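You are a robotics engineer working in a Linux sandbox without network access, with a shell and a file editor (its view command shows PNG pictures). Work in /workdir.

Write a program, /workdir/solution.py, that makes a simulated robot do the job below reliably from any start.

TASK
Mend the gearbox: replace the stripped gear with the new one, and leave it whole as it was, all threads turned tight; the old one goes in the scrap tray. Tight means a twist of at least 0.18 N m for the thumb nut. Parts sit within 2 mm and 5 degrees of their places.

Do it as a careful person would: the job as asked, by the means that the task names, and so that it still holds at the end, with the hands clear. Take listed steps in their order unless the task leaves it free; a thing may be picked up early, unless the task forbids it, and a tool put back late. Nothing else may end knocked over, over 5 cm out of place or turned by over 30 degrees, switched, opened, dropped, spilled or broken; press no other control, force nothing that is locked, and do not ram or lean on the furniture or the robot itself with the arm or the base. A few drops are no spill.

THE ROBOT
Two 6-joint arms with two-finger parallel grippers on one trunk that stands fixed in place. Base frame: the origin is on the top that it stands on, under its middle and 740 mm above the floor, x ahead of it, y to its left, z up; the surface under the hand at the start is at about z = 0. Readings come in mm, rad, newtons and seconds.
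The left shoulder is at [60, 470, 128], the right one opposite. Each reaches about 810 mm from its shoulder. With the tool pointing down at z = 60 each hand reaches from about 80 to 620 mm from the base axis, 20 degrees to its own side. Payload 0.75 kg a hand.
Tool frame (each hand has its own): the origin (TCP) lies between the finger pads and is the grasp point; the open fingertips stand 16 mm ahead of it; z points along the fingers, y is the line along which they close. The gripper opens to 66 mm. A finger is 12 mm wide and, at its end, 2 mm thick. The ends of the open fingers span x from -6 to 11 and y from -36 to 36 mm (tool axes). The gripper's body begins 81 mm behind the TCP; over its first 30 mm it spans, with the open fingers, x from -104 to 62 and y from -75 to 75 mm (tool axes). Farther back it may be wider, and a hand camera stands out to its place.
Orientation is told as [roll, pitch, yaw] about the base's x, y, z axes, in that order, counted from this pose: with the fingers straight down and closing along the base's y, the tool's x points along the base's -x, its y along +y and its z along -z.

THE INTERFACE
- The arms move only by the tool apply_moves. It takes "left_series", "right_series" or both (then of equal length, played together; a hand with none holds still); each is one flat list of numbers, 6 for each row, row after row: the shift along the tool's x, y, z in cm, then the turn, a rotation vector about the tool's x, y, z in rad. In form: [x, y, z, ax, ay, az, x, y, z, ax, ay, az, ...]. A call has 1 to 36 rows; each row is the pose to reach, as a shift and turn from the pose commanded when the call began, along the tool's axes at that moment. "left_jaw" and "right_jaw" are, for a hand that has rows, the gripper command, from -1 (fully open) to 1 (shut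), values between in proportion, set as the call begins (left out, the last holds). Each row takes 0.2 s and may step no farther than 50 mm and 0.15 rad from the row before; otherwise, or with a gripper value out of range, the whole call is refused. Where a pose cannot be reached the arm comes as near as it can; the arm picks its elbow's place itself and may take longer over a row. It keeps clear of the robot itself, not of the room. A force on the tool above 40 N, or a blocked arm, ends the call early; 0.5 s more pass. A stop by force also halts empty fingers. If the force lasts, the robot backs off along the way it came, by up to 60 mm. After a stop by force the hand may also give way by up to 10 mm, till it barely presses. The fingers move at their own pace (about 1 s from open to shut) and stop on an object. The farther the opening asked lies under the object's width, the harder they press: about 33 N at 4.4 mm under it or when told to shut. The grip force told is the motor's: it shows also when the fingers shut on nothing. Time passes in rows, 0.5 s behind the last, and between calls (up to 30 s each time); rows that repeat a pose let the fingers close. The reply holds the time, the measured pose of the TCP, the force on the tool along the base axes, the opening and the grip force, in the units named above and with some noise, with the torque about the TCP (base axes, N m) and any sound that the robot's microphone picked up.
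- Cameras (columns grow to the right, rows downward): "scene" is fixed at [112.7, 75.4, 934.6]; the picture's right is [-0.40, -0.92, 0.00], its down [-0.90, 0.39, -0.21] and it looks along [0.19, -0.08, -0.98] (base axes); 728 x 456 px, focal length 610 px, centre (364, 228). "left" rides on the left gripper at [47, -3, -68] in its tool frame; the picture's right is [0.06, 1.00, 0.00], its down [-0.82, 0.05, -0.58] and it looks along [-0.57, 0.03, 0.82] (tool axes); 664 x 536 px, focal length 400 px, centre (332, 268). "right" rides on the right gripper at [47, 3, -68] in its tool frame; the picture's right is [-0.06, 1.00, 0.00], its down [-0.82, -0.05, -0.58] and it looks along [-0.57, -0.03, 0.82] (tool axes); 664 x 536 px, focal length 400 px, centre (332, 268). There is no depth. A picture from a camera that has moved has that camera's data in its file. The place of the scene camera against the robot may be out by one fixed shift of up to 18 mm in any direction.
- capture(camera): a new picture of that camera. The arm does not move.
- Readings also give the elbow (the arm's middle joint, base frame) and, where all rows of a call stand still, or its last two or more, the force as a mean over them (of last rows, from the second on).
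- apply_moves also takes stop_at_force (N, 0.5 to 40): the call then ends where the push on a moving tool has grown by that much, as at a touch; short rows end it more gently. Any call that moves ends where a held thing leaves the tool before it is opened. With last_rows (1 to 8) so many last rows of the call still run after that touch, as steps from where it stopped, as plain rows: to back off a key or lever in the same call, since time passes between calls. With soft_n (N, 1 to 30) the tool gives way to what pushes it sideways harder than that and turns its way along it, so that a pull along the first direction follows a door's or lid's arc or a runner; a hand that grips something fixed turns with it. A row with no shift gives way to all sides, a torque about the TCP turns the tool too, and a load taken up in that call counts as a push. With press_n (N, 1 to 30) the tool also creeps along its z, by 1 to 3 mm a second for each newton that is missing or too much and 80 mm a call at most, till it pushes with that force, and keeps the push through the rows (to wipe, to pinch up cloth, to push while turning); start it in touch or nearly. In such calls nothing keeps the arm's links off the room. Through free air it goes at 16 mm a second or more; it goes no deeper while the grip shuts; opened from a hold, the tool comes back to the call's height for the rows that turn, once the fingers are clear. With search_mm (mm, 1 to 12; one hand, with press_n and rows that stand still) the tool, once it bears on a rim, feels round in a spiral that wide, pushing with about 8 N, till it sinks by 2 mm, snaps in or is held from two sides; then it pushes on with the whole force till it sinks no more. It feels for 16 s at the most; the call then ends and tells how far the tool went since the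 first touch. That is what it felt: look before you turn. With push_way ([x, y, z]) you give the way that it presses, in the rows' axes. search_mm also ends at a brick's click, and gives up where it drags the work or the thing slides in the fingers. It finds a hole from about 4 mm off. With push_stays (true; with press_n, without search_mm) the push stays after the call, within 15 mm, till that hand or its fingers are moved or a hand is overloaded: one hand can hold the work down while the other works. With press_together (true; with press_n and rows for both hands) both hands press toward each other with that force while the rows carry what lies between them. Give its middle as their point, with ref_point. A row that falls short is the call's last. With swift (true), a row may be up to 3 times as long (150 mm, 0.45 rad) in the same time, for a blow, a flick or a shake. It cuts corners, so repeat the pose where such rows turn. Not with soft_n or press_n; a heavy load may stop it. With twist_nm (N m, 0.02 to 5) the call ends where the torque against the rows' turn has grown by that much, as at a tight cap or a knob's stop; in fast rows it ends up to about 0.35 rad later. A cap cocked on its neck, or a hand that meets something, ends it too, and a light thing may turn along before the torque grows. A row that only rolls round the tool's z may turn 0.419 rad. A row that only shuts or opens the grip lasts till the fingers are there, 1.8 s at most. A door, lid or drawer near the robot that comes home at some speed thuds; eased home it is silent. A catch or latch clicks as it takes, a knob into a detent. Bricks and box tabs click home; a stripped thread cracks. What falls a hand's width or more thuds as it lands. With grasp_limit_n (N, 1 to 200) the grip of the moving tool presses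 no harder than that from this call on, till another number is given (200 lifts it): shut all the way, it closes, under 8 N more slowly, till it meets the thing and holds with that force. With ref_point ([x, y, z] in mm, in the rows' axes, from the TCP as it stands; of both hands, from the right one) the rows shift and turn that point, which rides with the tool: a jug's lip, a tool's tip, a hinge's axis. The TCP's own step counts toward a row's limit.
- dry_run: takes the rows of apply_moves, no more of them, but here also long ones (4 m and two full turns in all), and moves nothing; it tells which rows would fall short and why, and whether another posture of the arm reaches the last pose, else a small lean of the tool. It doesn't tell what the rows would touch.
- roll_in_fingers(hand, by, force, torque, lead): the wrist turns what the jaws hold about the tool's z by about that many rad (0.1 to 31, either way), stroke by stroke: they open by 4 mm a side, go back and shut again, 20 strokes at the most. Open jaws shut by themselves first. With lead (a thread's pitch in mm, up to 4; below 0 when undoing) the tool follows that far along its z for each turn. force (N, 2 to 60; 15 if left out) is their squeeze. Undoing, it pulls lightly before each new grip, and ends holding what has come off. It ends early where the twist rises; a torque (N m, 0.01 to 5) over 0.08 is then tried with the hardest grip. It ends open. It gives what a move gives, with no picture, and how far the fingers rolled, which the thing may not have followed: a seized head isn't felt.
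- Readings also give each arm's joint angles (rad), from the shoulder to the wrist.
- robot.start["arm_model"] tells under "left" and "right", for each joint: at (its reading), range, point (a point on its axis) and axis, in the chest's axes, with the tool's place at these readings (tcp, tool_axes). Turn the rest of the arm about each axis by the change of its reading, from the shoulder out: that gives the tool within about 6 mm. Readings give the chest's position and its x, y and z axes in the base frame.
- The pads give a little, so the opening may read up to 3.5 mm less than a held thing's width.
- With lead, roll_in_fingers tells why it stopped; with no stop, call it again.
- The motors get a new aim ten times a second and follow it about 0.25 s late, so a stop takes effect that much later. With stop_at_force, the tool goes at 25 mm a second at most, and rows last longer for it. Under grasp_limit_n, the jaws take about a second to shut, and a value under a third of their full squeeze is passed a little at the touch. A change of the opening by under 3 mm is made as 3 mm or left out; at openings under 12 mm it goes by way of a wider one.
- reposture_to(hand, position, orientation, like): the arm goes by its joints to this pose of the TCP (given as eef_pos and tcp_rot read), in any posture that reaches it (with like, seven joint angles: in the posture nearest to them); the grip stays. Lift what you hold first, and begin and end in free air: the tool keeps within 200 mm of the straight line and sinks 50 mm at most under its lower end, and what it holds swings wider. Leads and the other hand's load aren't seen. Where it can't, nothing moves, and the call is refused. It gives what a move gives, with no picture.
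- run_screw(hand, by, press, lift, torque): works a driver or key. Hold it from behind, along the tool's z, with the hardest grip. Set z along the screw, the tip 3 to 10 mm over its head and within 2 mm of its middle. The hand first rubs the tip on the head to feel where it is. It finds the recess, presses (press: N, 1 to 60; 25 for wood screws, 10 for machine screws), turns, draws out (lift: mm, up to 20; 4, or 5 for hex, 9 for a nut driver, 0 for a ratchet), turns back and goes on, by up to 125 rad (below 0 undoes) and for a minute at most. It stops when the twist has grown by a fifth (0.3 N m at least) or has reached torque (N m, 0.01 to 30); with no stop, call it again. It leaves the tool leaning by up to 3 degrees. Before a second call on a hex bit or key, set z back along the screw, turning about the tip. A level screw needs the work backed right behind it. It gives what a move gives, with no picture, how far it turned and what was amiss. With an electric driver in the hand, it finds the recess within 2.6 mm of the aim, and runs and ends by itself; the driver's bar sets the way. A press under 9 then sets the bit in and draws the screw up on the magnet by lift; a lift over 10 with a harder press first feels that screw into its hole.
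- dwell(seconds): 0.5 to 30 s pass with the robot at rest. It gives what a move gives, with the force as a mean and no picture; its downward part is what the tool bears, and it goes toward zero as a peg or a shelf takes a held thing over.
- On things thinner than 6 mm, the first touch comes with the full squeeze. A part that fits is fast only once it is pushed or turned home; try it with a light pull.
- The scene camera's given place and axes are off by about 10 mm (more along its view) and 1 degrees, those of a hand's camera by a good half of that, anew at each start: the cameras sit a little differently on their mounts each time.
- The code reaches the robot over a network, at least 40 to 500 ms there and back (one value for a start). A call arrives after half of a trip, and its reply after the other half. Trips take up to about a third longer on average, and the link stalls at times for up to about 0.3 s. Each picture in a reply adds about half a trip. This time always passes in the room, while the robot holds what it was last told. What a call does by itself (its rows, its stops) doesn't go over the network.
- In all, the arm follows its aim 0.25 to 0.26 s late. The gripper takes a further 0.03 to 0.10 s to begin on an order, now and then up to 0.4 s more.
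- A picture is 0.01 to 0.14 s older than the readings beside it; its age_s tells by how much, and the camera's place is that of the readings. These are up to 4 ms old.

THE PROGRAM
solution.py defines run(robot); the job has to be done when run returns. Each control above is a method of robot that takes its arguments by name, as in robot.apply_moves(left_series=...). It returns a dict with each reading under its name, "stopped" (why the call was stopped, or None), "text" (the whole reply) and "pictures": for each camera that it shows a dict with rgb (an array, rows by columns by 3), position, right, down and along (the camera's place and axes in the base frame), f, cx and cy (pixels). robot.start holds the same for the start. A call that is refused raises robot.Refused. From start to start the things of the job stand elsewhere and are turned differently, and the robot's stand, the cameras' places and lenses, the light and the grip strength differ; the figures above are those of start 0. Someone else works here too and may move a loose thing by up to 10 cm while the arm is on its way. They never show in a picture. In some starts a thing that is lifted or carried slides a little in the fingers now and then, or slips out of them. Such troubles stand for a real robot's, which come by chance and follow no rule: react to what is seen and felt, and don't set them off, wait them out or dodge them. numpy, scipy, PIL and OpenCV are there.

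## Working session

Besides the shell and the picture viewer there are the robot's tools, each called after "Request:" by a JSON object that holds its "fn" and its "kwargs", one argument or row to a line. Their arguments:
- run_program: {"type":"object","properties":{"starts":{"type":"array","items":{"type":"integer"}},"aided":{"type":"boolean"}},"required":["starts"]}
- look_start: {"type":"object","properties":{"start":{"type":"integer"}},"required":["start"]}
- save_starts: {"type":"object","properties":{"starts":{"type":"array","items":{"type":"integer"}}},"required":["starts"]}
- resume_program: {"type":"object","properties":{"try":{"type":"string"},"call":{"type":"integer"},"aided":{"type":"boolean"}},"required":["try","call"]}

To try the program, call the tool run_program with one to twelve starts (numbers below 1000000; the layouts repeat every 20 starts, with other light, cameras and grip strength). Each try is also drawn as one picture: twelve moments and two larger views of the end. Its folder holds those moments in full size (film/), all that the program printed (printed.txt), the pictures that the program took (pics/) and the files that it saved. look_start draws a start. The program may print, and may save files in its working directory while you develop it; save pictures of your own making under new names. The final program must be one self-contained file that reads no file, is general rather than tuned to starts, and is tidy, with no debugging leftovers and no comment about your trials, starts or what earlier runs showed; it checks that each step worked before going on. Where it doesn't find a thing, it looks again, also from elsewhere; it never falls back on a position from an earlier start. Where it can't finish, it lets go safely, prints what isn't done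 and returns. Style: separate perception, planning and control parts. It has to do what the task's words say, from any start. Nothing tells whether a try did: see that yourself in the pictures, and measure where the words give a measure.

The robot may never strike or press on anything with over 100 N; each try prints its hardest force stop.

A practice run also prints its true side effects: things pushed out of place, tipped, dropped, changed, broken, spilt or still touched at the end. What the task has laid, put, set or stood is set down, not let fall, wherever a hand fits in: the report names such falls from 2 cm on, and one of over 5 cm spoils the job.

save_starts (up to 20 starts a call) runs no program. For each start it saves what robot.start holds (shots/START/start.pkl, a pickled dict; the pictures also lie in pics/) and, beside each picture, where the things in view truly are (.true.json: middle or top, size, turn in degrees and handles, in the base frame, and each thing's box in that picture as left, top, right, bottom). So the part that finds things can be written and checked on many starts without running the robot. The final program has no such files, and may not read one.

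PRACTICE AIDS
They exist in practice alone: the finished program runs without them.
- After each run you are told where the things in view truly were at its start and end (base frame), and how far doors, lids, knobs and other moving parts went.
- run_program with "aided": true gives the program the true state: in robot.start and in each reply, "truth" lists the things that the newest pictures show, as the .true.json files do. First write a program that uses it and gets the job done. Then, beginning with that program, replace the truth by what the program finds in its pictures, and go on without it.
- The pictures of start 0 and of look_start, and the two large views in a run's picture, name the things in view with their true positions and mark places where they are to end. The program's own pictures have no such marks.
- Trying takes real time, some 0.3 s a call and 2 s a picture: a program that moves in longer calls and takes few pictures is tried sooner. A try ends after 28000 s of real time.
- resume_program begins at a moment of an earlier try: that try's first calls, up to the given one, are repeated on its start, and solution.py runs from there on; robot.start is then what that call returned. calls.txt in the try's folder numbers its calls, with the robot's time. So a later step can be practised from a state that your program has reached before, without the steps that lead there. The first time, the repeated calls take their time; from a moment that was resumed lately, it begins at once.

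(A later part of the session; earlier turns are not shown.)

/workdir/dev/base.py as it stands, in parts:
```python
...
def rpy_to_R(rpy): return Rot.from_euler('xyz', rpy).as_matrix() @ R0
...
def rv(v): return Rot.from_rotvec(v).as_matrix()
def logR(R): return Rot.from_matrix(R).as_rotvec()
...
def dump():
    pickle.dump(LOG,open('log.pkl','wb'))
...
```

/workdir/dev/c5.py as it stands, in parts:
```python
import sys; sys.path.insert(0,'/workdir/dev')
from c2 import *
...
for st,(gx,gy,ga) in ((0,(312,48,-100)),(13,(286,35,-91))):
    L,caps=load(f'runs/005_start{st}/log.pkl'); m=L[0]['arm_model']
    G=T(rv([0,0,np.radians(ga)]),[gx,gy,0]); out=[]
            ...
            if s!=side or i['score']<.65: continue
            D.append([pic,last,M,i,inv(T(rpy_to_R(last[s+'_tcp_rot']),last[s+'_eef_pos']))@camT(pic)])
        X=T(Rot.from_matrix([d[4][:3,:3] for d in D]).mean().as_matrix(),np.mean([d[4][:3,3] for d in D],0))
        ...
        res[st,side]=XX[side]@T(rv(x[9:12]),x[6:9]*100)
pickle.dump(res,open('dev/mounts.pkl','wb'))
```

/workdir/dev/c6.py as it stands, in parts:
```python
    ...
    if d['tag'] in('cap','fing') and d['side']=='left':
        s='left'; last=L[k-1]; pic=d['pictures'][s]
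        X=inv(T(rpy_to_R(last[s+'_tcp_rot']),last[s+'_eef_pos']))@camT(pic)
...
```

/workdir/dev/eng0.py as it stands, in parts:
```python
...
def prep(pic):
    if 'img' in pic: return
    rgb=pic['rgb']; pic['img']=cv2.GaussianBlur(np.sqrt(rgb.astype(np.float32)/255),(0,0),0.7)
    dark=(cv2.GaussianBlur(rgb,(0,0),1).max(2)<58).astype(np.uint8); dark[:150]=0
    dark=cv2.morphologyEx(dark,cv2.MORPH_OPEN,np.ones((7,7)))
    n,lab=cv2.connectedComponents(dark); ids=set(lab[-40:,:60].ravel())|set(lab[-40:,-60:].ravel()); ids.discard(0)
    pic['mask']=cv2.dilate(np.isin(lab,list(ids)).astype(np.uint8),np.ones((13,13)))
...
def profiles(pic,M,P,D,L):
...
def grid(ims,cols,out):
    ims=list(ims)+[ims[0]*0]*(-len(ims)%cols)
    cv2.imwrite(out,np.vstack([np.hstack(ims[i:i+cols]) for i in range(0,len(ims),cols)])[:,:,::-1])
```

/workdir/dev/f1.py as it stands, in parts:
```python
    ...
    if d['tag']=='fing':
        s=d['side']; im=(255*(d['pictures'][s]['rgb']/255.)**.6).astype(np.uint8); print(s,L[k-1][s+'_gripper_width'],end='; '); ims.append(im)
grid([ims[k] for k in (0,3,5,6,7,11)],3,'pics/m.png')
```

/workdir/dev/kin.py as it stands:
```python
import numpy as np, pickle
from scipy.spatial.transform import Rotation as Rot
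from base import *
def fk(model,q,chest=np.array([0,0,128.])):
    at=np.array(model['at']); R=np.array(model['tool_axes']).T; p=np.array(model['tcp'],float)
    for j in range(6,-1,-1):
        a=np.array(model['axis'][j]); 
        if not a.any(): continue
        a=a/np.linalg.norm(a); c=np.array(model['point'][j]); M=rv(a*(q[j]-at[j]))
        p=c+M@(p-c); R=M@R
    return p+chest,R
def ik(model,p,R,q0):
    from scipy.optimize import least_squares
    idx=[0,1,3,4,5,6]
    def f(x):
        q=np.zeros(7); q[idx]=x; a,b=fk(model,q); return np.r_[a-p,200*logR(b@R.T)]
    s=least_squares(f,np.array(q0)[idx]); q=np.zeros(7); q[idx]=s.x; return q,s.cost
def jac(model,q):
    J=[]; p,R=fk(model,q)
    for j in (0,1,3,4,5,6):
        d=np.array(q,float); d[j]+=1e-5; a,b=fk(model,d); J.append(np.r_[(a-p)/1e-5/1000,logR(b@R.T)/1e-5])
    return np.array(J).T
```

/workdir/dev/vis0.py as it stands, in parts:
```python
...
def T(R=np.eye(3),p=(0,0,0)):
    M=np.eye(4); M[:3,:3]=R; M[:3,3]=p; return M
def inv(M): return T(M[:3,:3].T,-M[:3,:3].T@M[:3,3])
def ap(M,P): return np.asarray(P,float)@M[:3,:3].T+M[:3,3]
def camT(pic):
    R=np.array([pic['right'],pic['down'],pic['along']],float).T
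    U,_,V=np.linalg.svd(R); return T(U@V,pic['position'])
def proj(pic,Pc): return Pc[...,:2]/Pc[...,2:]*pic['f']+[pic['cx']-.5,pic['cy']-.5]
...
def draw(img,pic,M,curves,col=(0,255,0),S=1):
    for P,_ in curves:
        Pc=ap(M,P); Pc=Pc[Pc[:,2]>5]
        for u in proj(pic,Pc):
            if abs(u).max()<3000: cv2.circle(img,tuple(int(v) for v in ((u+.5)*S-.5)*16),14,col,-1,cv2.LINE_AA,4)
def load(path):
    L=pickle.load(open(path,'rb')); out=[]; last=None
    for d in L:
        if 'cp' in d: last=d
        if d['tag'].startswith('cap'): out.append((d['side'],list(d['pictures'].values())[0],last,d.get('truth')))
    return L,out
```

```bash
cd /workdir; cat > dev/f2.py <<'EOF'
import sys; sys.path.insert(0,'/workdir/dev')
from eng0 import *
from scipy.optimize import least_squares
np.set_printoptions(suppress=True,linewidth=200,precision=2)
mounts=pickle.load(open('dev/mounts.pkl','rb')); keys=list(mounts); data=[]
for st in (0,13):
    L=pickle.load(open(f'runs/005_start{st}/log.pkl','rb'))
    for k,d in enumerate(L):
        if d['tag']=='fing' and L[k-1][d['side']+'_gripper_width']>15:
            s=d['side']; pic=d['pictures'][s]; prep(pic); data.append((keys.index((st,s)),L[k-1][s+'_gripper_width'],pic))
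# points (x, y beyond half opening, z): outer ridge D->A, tip A2->B, inner edge B->C
def pts(g): return dict(D=np.array([g[0],g[1],-10]),A=np.array([g[2],g[3],16]),A2=np.array([g[2],g[4],16]),B=np.array([g[5],g[4],16]),B2=np.array([g[8],g[9],12]),C=np.array([g[6],g[7],-30]))
def curves(g,w):
    p=pts(g); P=[];D=[]
    for sg in (-1,1):
        for a,b,n,t0,t1 in (('D','A',24,0,.97),('A2','B',10,.1,.9),('B2','C',30,0,1)):
            A=(p[a]+[0,w/2,0])*[1,sg,1]; B=(p[b]+[0,w/2,0])*[1,sg,1]; t=np.linspace(t0,t1,n)
            P.append(A+t[:,None]*(B-A)); D.append(np.tile((B-A)/np.linalg.norm(B-A),(n,1)))
    return np.vstack(P),np.vstack(D)
def Mk(x,k): return inv(T(rv(x[10+6*k+3:10+6*k+6]),x[10+6*k:10+6*k+3])@mounts[keys[k]])
# seed from hand-picked corners in start 0, left camera
obs=[(65.9,'A',-1,193,189.5),(65.9,'A2',-1,199.5,190.5),(65.9,'B',-1,204,228),(65.9,'B',1,474,245),(65.9,'A2',1,484,211),(32.9,'A',-1,267,194),(32.9,'A2',-1,272,195.5),(32.9,'B',-1,273,232),(32.9,'B',1,408,242),(32.9,'A2',1,415,206)]
lines=[(65.9,'D','A',-1,0,240),(32.9,'D','A',-1,0,290),(65.9,'D','A',1,664,275),(32.9,'D','A',1,664,314),(65.9,'B2','C',-1,80,536),(32.9,'B2','C',-1,192,536),(65.9,'B2','C',1,569,536),(32.9,'B2','C',1,474,536),(65.9,'B2','C',-1,204,228),(65.9,'B2','C',1,474,245),(32.9,'B2','C',-1,273,232)]
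pic=data[0][2]
def f0(x):
    g=x[:10]; p=pts(g); M=inv(T(np.eye(3),x[10:13])@mounts[0,'left']); r=[]
    pr=lambda n,w,sg: proj(pic,ap(M,(p[n]+[0,w/2,0])*[1,sg,1]))
    for w,n,sg,u,v in obs: r+=list(pr(n,w,sg)-[u,v])
    for w,a,b,sg,u,v in lines:
        A,B=pr(a,w,sg),pr(b,w,sg); d=(B-A)/np.linalg.norm(B-A); r.append(d[0]*(v-A[1])-d[1]*(u-A[0]))
    return np.r_[r,x[10:12]*2]
s=least_squares(f0,[20,20,5,1.5,0,-5,-10,2,-5,0,0,0,0]); print(s.x,s.cost)
x=np.r_[s.x[:10],np.zeros(24)]; x[10:13]=s.x[10:]
for k in (1,2,3): x[10+6*k+2]=0
for sg in (14,10,7,5,3,2,1.5,1,1):
    ob=[]
    for k,w,pic in data:
        P,D=curves(x[:10],w); M=Mk(x,k); uv,n,off,W=profiles(pic,M,P,D,int(2.5*sg+2))
        ok=(uv[:,0]>4)&(uv[:,0]<659)&(uv[:,1]<531); q=W*np.exp(-.5*(off/sg)**2)*ok[:,None]; den=q.sum(1)+.15
        ob.append((uv+n*((q*off).sum(1)/(q.sum(1)+1e-9))[:,None],n,np.sqrt(q.sum(1)/den)))
    def f(x):
        r=[((proj(pic,ap(Mk(x,k),curves(x[:10],w)[0]))-u)*n).sum(1)*ww/3 for (k,w,pic),(u,n,ww) in zip(data,ob)]
        m=x[10:].reshape(4,6); return np.r_[np.concatenate(r),(m/[.7,.7,6,.003,.003,.01]).ravel()]
    s=least_squares(f,x,loss='soft_l1'); x=s.x
print(x[:10],'rms px',np.sqrt((s.fun[:-24]**2).mean())*3,np.mean([o[2].mean() for o in ob])); m=x[10:].reshape(4,6).copy(); m[:,3:]*=57.3; print(m)
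for k in range(4): print(keys[k],inv(Mk(x,k))[:3,3])
ims=[]
for j in (0,3,5,10,13,15):
    k,w,pic=data[j]; im=(255*(pic['rgb']/255.)**.6).astype(np.uint8); draw(im,pic,Mk(x,k),[curves(x[:10],w)]); ims.append(im[130:])
grid(ims,3,'pics/m.png')
EOF
python3 dev/f2.py
```

```text
[ 12.9   15.47   8.99   0.81  -0.27  -0.72 -20.     5.16  -2.2    0.07   0.     0.25  -0.3 ] 41.01593024108474
[ 1.37e+01  1.45e+01  8.52e+00  3.03e+00 -2.84e+09 -3.64e+09 -1.98e+01  4.96e+00 -4.47e+00  7.27e-01] rms px 0.1883053809741655 0.7800568964368872
[[-0.33 -0.01  1.23 -0.03  0.02 -0.81]
 [ 0.24 -0.15 -1.8   0.03 -0.03  0.73]
 [ 0.02 -0.02  0.61 -0.05 -0.   -0.33]
 [ 0.05 -0.03 -0.1   0.05  0.    0.27]]
(0, 'left') [ 47.47  -5.81 -65.96]
(0, 'right') [ 39.3    2.49 -61.71]
(13, 'left') [ 44.88  -3.39 -64.34]
(13, 'right') [ 46.76  -0.07 -69.86]
```

View /workdir/pics/m.png

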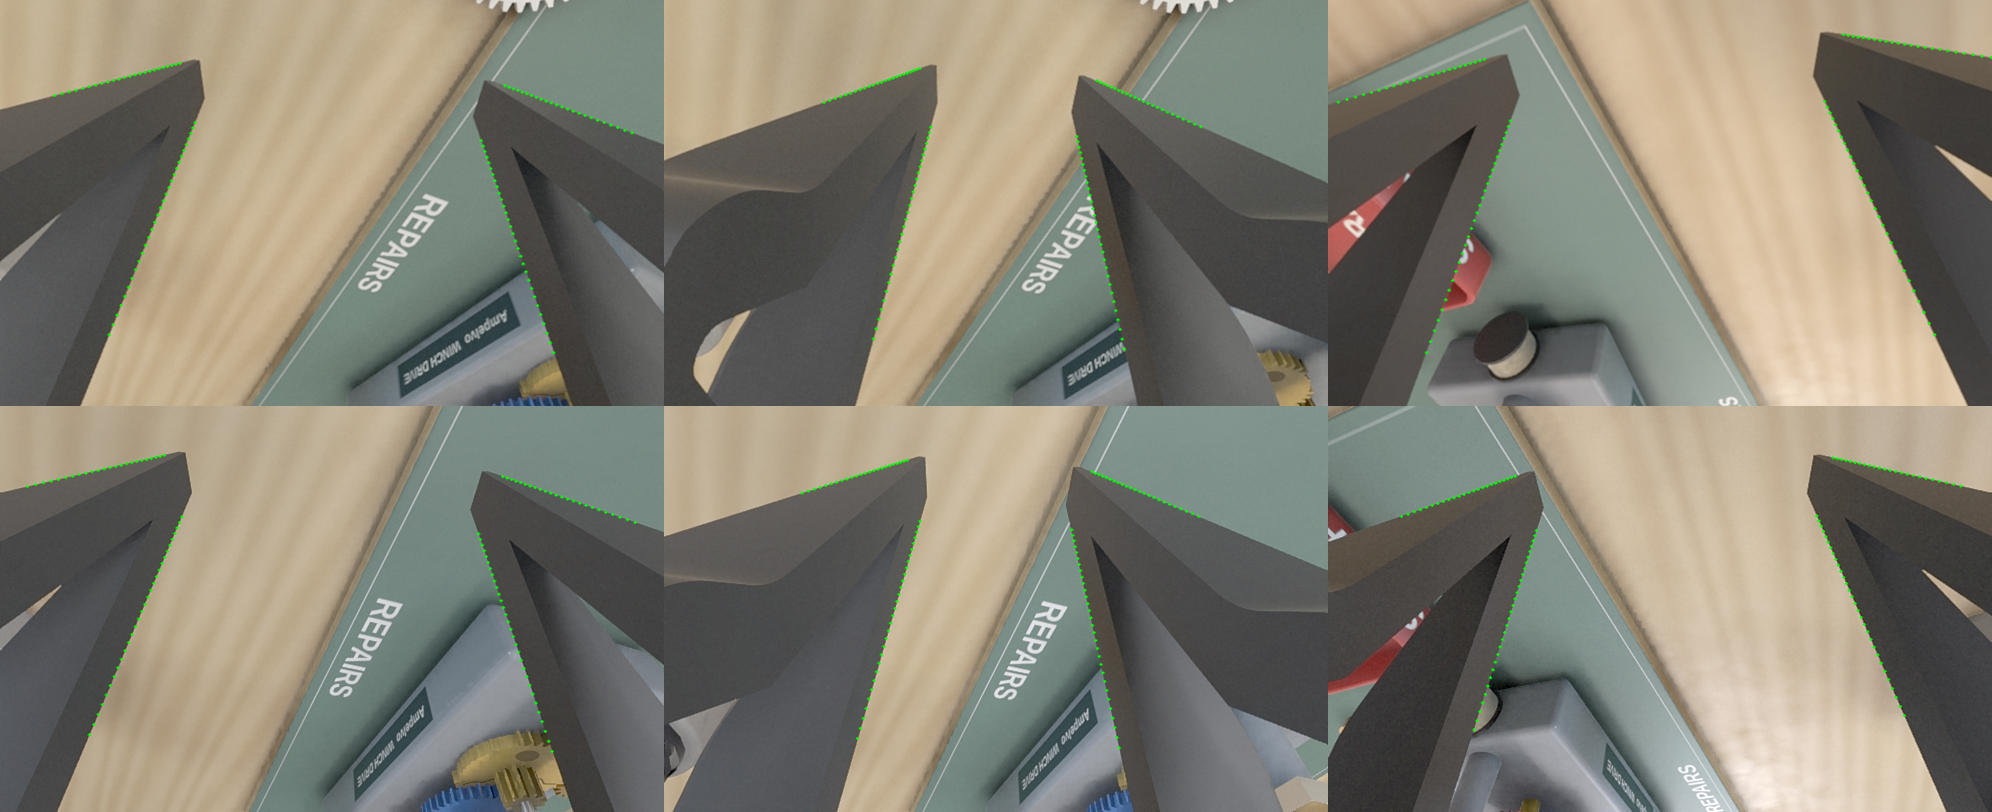

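```bash
cd /workdir; cat > dev/f3.py <<'EOF'
exec(open('/workdir/dev/f2.py').read().split('# points')[0])
g0=np.array([13.7,14.5,-10, 8.5,3.,12,  8.5,0,16, -1,0,16, -4.47,.73,8, -19.8,4.96,-30.])
g0[3:6]=[8.9,2.4,13.]; 
N=18
def curves(g,w):
    p=g.reshape(6,3); P=[];D=[]
    for sg in (-1,1):
        for a,b,n,t0,t1 in ((0,1,24,0,1),(2,3,12,.15,.85),(4,5,30,0,1)):
            A=(p[a]+[0,w/2,0])*[1,sg,1]; B=(p[b]+[0,w/2,0])*[1,sg,1]; t=np.linspace(t0,t1,n)
            P.append(A+t[:,None]*(B-A)); D.append(np.tile((B-A)/np.linalg.norm(B-A),(n,1)))
    return np.vstack(P),np.vstack(D)
def Mk(x,k): return inv(T(rv(x[N+6*k+3:N+6*k+6]),x[N+6*k:N+6*k+3])@mounts[keys[k]])
m0=np.array([[-0.33,-0.01,1.23,-0.03,0.02,-0.81],[0.24,-0.15,-1.8,0.03,-0.03,0.73],[0.02,-0.02,0.61,-0.05,0,-0.33],[0.05,-0.03,-0.1,0.05,0,0.27]]); m0[:,3:]/=57.3
g0[3:6]=[8.52,3.03,16]; g0[12:15]=[-4.47,.73,12]; g0[3:6]=g0[:3]+.93*(g0[3:6]-g0[:3])
x=np.r_[g0,m0.ravel()]
# triangulate the hand-picked corners
pic=data[0][2]
for n,ob in dict(A=[(65.9,-1,193,189.5),(32.9,-1,267,194)],A2=[(65.9,-1,199.5,190.5),(65.9,1,484,211),(32.9,-1,272,195.5),(32.9,1,415,206)],B=[(65.9,-1,204,228),(65.9,1,474,245),(32.9,-1,273,232),(32.9,1,408,242)]).items():
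    s=least_squares(lambda p:np.concatenate([proj(pic,ap(Mk(x,0),(p+[0,w/2,0])*[1,sg,1]))-[u,v] for w,sg,u,v in ob]),[0,0,16.]); print(n,s.x,s.fun)
    if n=='A2': x[6:9]=s.x
    if n=='B': x[9:12]=s.x
g0=x[:N].copy()
for sg in (3,2,1.5,1,1,1):
    ob=[]
    for k,w,pic in data:
        P,D=curves(x[:N],w); M=Mk(x,k); uv,n,off,W=profiles(pic,M,P,D,int(2.5*sg+2))
        ok=(uv[:,0]>4)&(uv[:,0]<659)&(uv[:,1]<531); q=W*np.exp(-.5*(off/sg)**2)*ok[:,None]; den=q.sum(1)+.15
        ob.append((uv+n*((q*off).sum(1)/(q.sum(1)+1e-9))[:,None],n,np.sqrt(q.sum(1)/den)))
    def f(x):
        r=[((proj(pic,ap(Mk(x,k),curves(x[:N],w)[0]))-u)*n).sum(1)*ww/1 for (k,w,pic),(u,n,ww) in zip(data,ob)]
        m=x[N:].reshape(4,6); return np.r_[np.concatenate(r),(x[:N]-g0)/2,(m/[.7,.7,6,.003,.003,.01]).ravel()]
    s=least_squares(f,x,loss='soft_l1'); x=s.x
print(x[:N].reshape(6,3),'rms px',np.sqrt((s.fun[:-24-N]**2).mean()),np.mean([o[2].mean() for o in ob])); m=x[N:].reshape(4,6).copy(); m[:,3:]*=57.3; print(m)
for k in range(4): print(keys[k],inv(Mk(x,k))[:3,3])
pickle.dump(x[:N].reshape(6,3),open('dev/finger.pkl','wb'))
# all saved starts
g=x[:N]; out=[]
class Fing:
    w=1
    def __init__(s,w): s.wd=w
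    def edges(s,eye): return curves(g,s.wd)
    def hides(s,eye,P): return np.zeros(len(P),bool)
for st in range(20):
    d=pickle.load(open(f'shots/{st}/start.pkl','rb'))
    for s in ('left','right'):
        pic=d['pictures'][s]; prep(pic); pic['mask']=pic['mask']*0
        X=inv(T(rpy_to_R(d[s+'_tcp_rot']),d[s+'_eef_pos']))@camT(pic) if 0 else None
        from kin import rpy_to_R
        X=inv(T(rpy_to_R(d[s+'_tcp_rot']),d[s+'_eef_pos']))@camT(pic); best=None
        for a in (-4,0,4):
          for b in (-4,0,4):
           for c in (-5,5):
            M,i=fit(pic,upd(inv(X),np.r_[a,b,c,0,0,0]),[Fing(d[s+'_gripper_width'])],sched=(10,6,4,2.5,1.5,1,1),prior=(10,.01))
            if best is None or i['score']>best[1]['score']: best=M,i
        M,i=best; E=inv(X)@inv(M); out.append(np.r_[E[:3,3],np.degrees(logR(E[:3,:3])),i['score'],X[:3,3]])
out=np.array(out); print(out[:12]); print('mean',out.mean(0),'sd',out.std(0),'min score',out[:,6].min(),'max',abs(out).max(0))
EOF
python3 dev/f3.py
```

```text
A [ 8.66  1.11 17.63] [ 0.02 -0.31 -0.02  0.32]
A2 [ 7.67  0.2  19.13] [-0.05  0.34  0.09 -0.46 -0.11  0.35 -0.16 -0.26]
B [-1.27 -0.09 17.87] [-0.51 -0.16 -0.1   0.52 -0.15  0.38 -0.56 -0.82]
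[[ 13.63  14.43 -10.05]
 [  8.84   3.79  14.15]
 [  7.68   0.08  18.72]
 [ -1.28  -0.03  18.51]
 [ -4.34   0.68  11.95]
 [-19.8    4.96 -30.  ]] rms px 0.20086793590364221 0.9253652655203595
[[-0.33 -0.02  1.04 -0.12  0.05 -0.85]
 [ 0.25 -0.15 -2.    0.1  -0.05  0.75]
 [ 0.01 -0.02  0.45 -0.13 -0.01 -0.36]
 [ 0.05 -0.03 -0.28  0.14  0.    0.31]]
(0, 'left') [ 47.44  -5.95 -66.17]
(0, 'right') [ 39.32   2.57 -61.9 ]
(13, 'left') [ 44.88  -3.5  -64.5 ]
(13, 'right') [ 46.75   0.07 -70.05]
[[ -1.82  -1.89   1.79   0.43   0.46  -0.68   0.85  47.04  -4.13 -68.52]
 [ -0.48   1.74  10.74   0.52  -0.72   0.48   0.85  46.94   3.51 -69.41]
 [ -2.7    4.22  15.53   0.12   0.17   0.77   0.86  47.95  -1.54 -68.37]
 [  3.15  -7.35   8.7    0.44  -0.34  -0.68   0.86  46.66   1.49 -69.79]
 [ -3.68   1.35  -7.99   0.13   0.34   0.07   0.86  46.86  -0.56 -68.26]
 [ -1.21  -5.57   4.    -0.07  -0.54  -0.22   0.84  47.41   1.75 -69.52]
 [ -3.07  -5.82  -7.22   0.41   0.41   0.57   0.86  48.74  -3.03 -68.39]
 [ -0.45  -2.67   5.94   0.43  -0.5    0.4    0.86  46.2    2.64 -69.24]
 [  3.18  10.66  -0.69   0.04   0.08  -1.24   0.61  46.04  -3.9  -68.34]
 [ -1.37  -1.44   0.94   0.4   -0.48   0.13   0.86  47.49   3.75 -69.09]
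 [ -2.64  -2.56  -5.33  -0.11   0.2    0.28   0.86  45.35  -2.13 -68.22]
 [  3.     7.25  -4.17  -0.18  -0.49  -0.13   0.86  48.84   2.43 -68.97]]
mean [ -0.67  -0.63   3.54   0.18   0.05  -0.02   0.85  47.03   0.01 -68.91] sd [3.73 3.55 5.91 0.29 0.37 0.42 0.04 0.91 3.04 0.58] min score 0.6052934599938143 max [10.41 10.66 15.53  0.79  0.72  1.24  0.87 48.84  4.97 69.84]
```

```bash
cd /workdir
cat > dev/an5.py <<'EOF'
import sys; sys.path.insert(0,'/workdir/dev')
from kin import *
np.set_printoptions(suppress=True,linewidth=200,precision=1)
idx=[0,1,3,4,5,6]
for f in ('004_start0','005_start0','005_start13'):
  L=pickle.load(open(f'runs/{f}/log.pkl','rb')); m=L[0]['arm_model']
  for side in ('left','right'):
    rows=[]; prev=None
    for d in L:
        if 'cp' not in d or d['side']!=side: continue
        q=np.array(d[side+'_joint angles']); q,_=ik(m[side],np.array(d[side+'_eef_pos']),rpy_to_R(d[side+'_tcp_rot']),q); qc,c=ik(m[side],d['cp'],d['cR'],q)
        if prev is not None and abs(q-qc).max()<.055 and d['tag']=='move':
            qb,_=ik(m[side],d['cp']+.1*(prev[0]-d['cp']),d['cR']@rv(.1*logR(d['cR'].T@prev[1])),qc)
            rows.append(((q-qc)[idx],(qc-qb)[idx],-jac(m[side],q)[2],q))
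        prev=d['cp'],d['cR']
    E,V,G,Q=[np.array([r[i] for r in rows]) for i in range(4)]; o=[]
    for j in range(6):
        ok=abs(V[:,j])>.004; s=np.sign(V[ok,j]); 
        cols=[-s,np.ones(ok.sum()) if j in(0,5) else G[ok,j]]
        if j==1: cols=[-s,G[ok,1]-G[ok,2],G[ok,2]]
        A=np.array(cols).T; c,*_=np.linalg.lstsq(A,E[ok,j],rcond=None)
        o.append(f"{c*1000}±{(A@c-E[ok,j]).std()*1000:.1f}")
    print(f,side,len(rows),' '.join(o))
EOF
python3 dev/an5.py
```

```text
004_start0 left 27 [ 4.9 -0. ]±1.7 [13.1 38.5 38.8]±3.2 [ 9.4 40. ]±5.2 [  2.2 111.5]±1.8 [ 4.2 -2.4]±4.2 [8.8 0.5]±2.4
004_start0 right 27 [ 4.  -0.3]±0.7 [ 11.7 -22.2  96.1]±5.5 [ 8.  31.5]±6.5 [ 3.4 22.7]±2.1 [ 3.1 20.9]±4.9 [ 7.1 -1. ]±2.6
005_start0 left 17 [ 5.7 -0.1]±1.7 [11.9 44.  42. ]±3.4 [ 8.5 29.9]±3.9 [-0.5 64.6]±0.9 [  3.5 -80.3]±1.9 [ 8.1 -1.9]±2.4
005_start0 right 21 [3.6 0.6]±1.7 [10.5 15.5 51.4]±4.7 [ 9.  34.1]±4.6 [ 2.1 35.8]±2.5 [  2.4 -38. ]±3.5 [ 7.6 -0.5]±3.6
005_start13 left 24 [4.4 0.4]±1.8 [ 9.5 44.8 39.8]±2.8 [ 6.2 27.8]±4.0 [ 2.7 37.1]±1.1 [  1.2 -16.5]±2.9 [ 6.8 -0.3]±2.8
005_start13 right 21 [ 2.8 -0. ]±1.9 [11.8 34.8 48.3]±3.6 [ 8.9 23.2]±5.4 [ 1.7 34.1]±2.1 [ 3.2 60.2]±4.0 [ 6.2 -0.8]±2.9
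```

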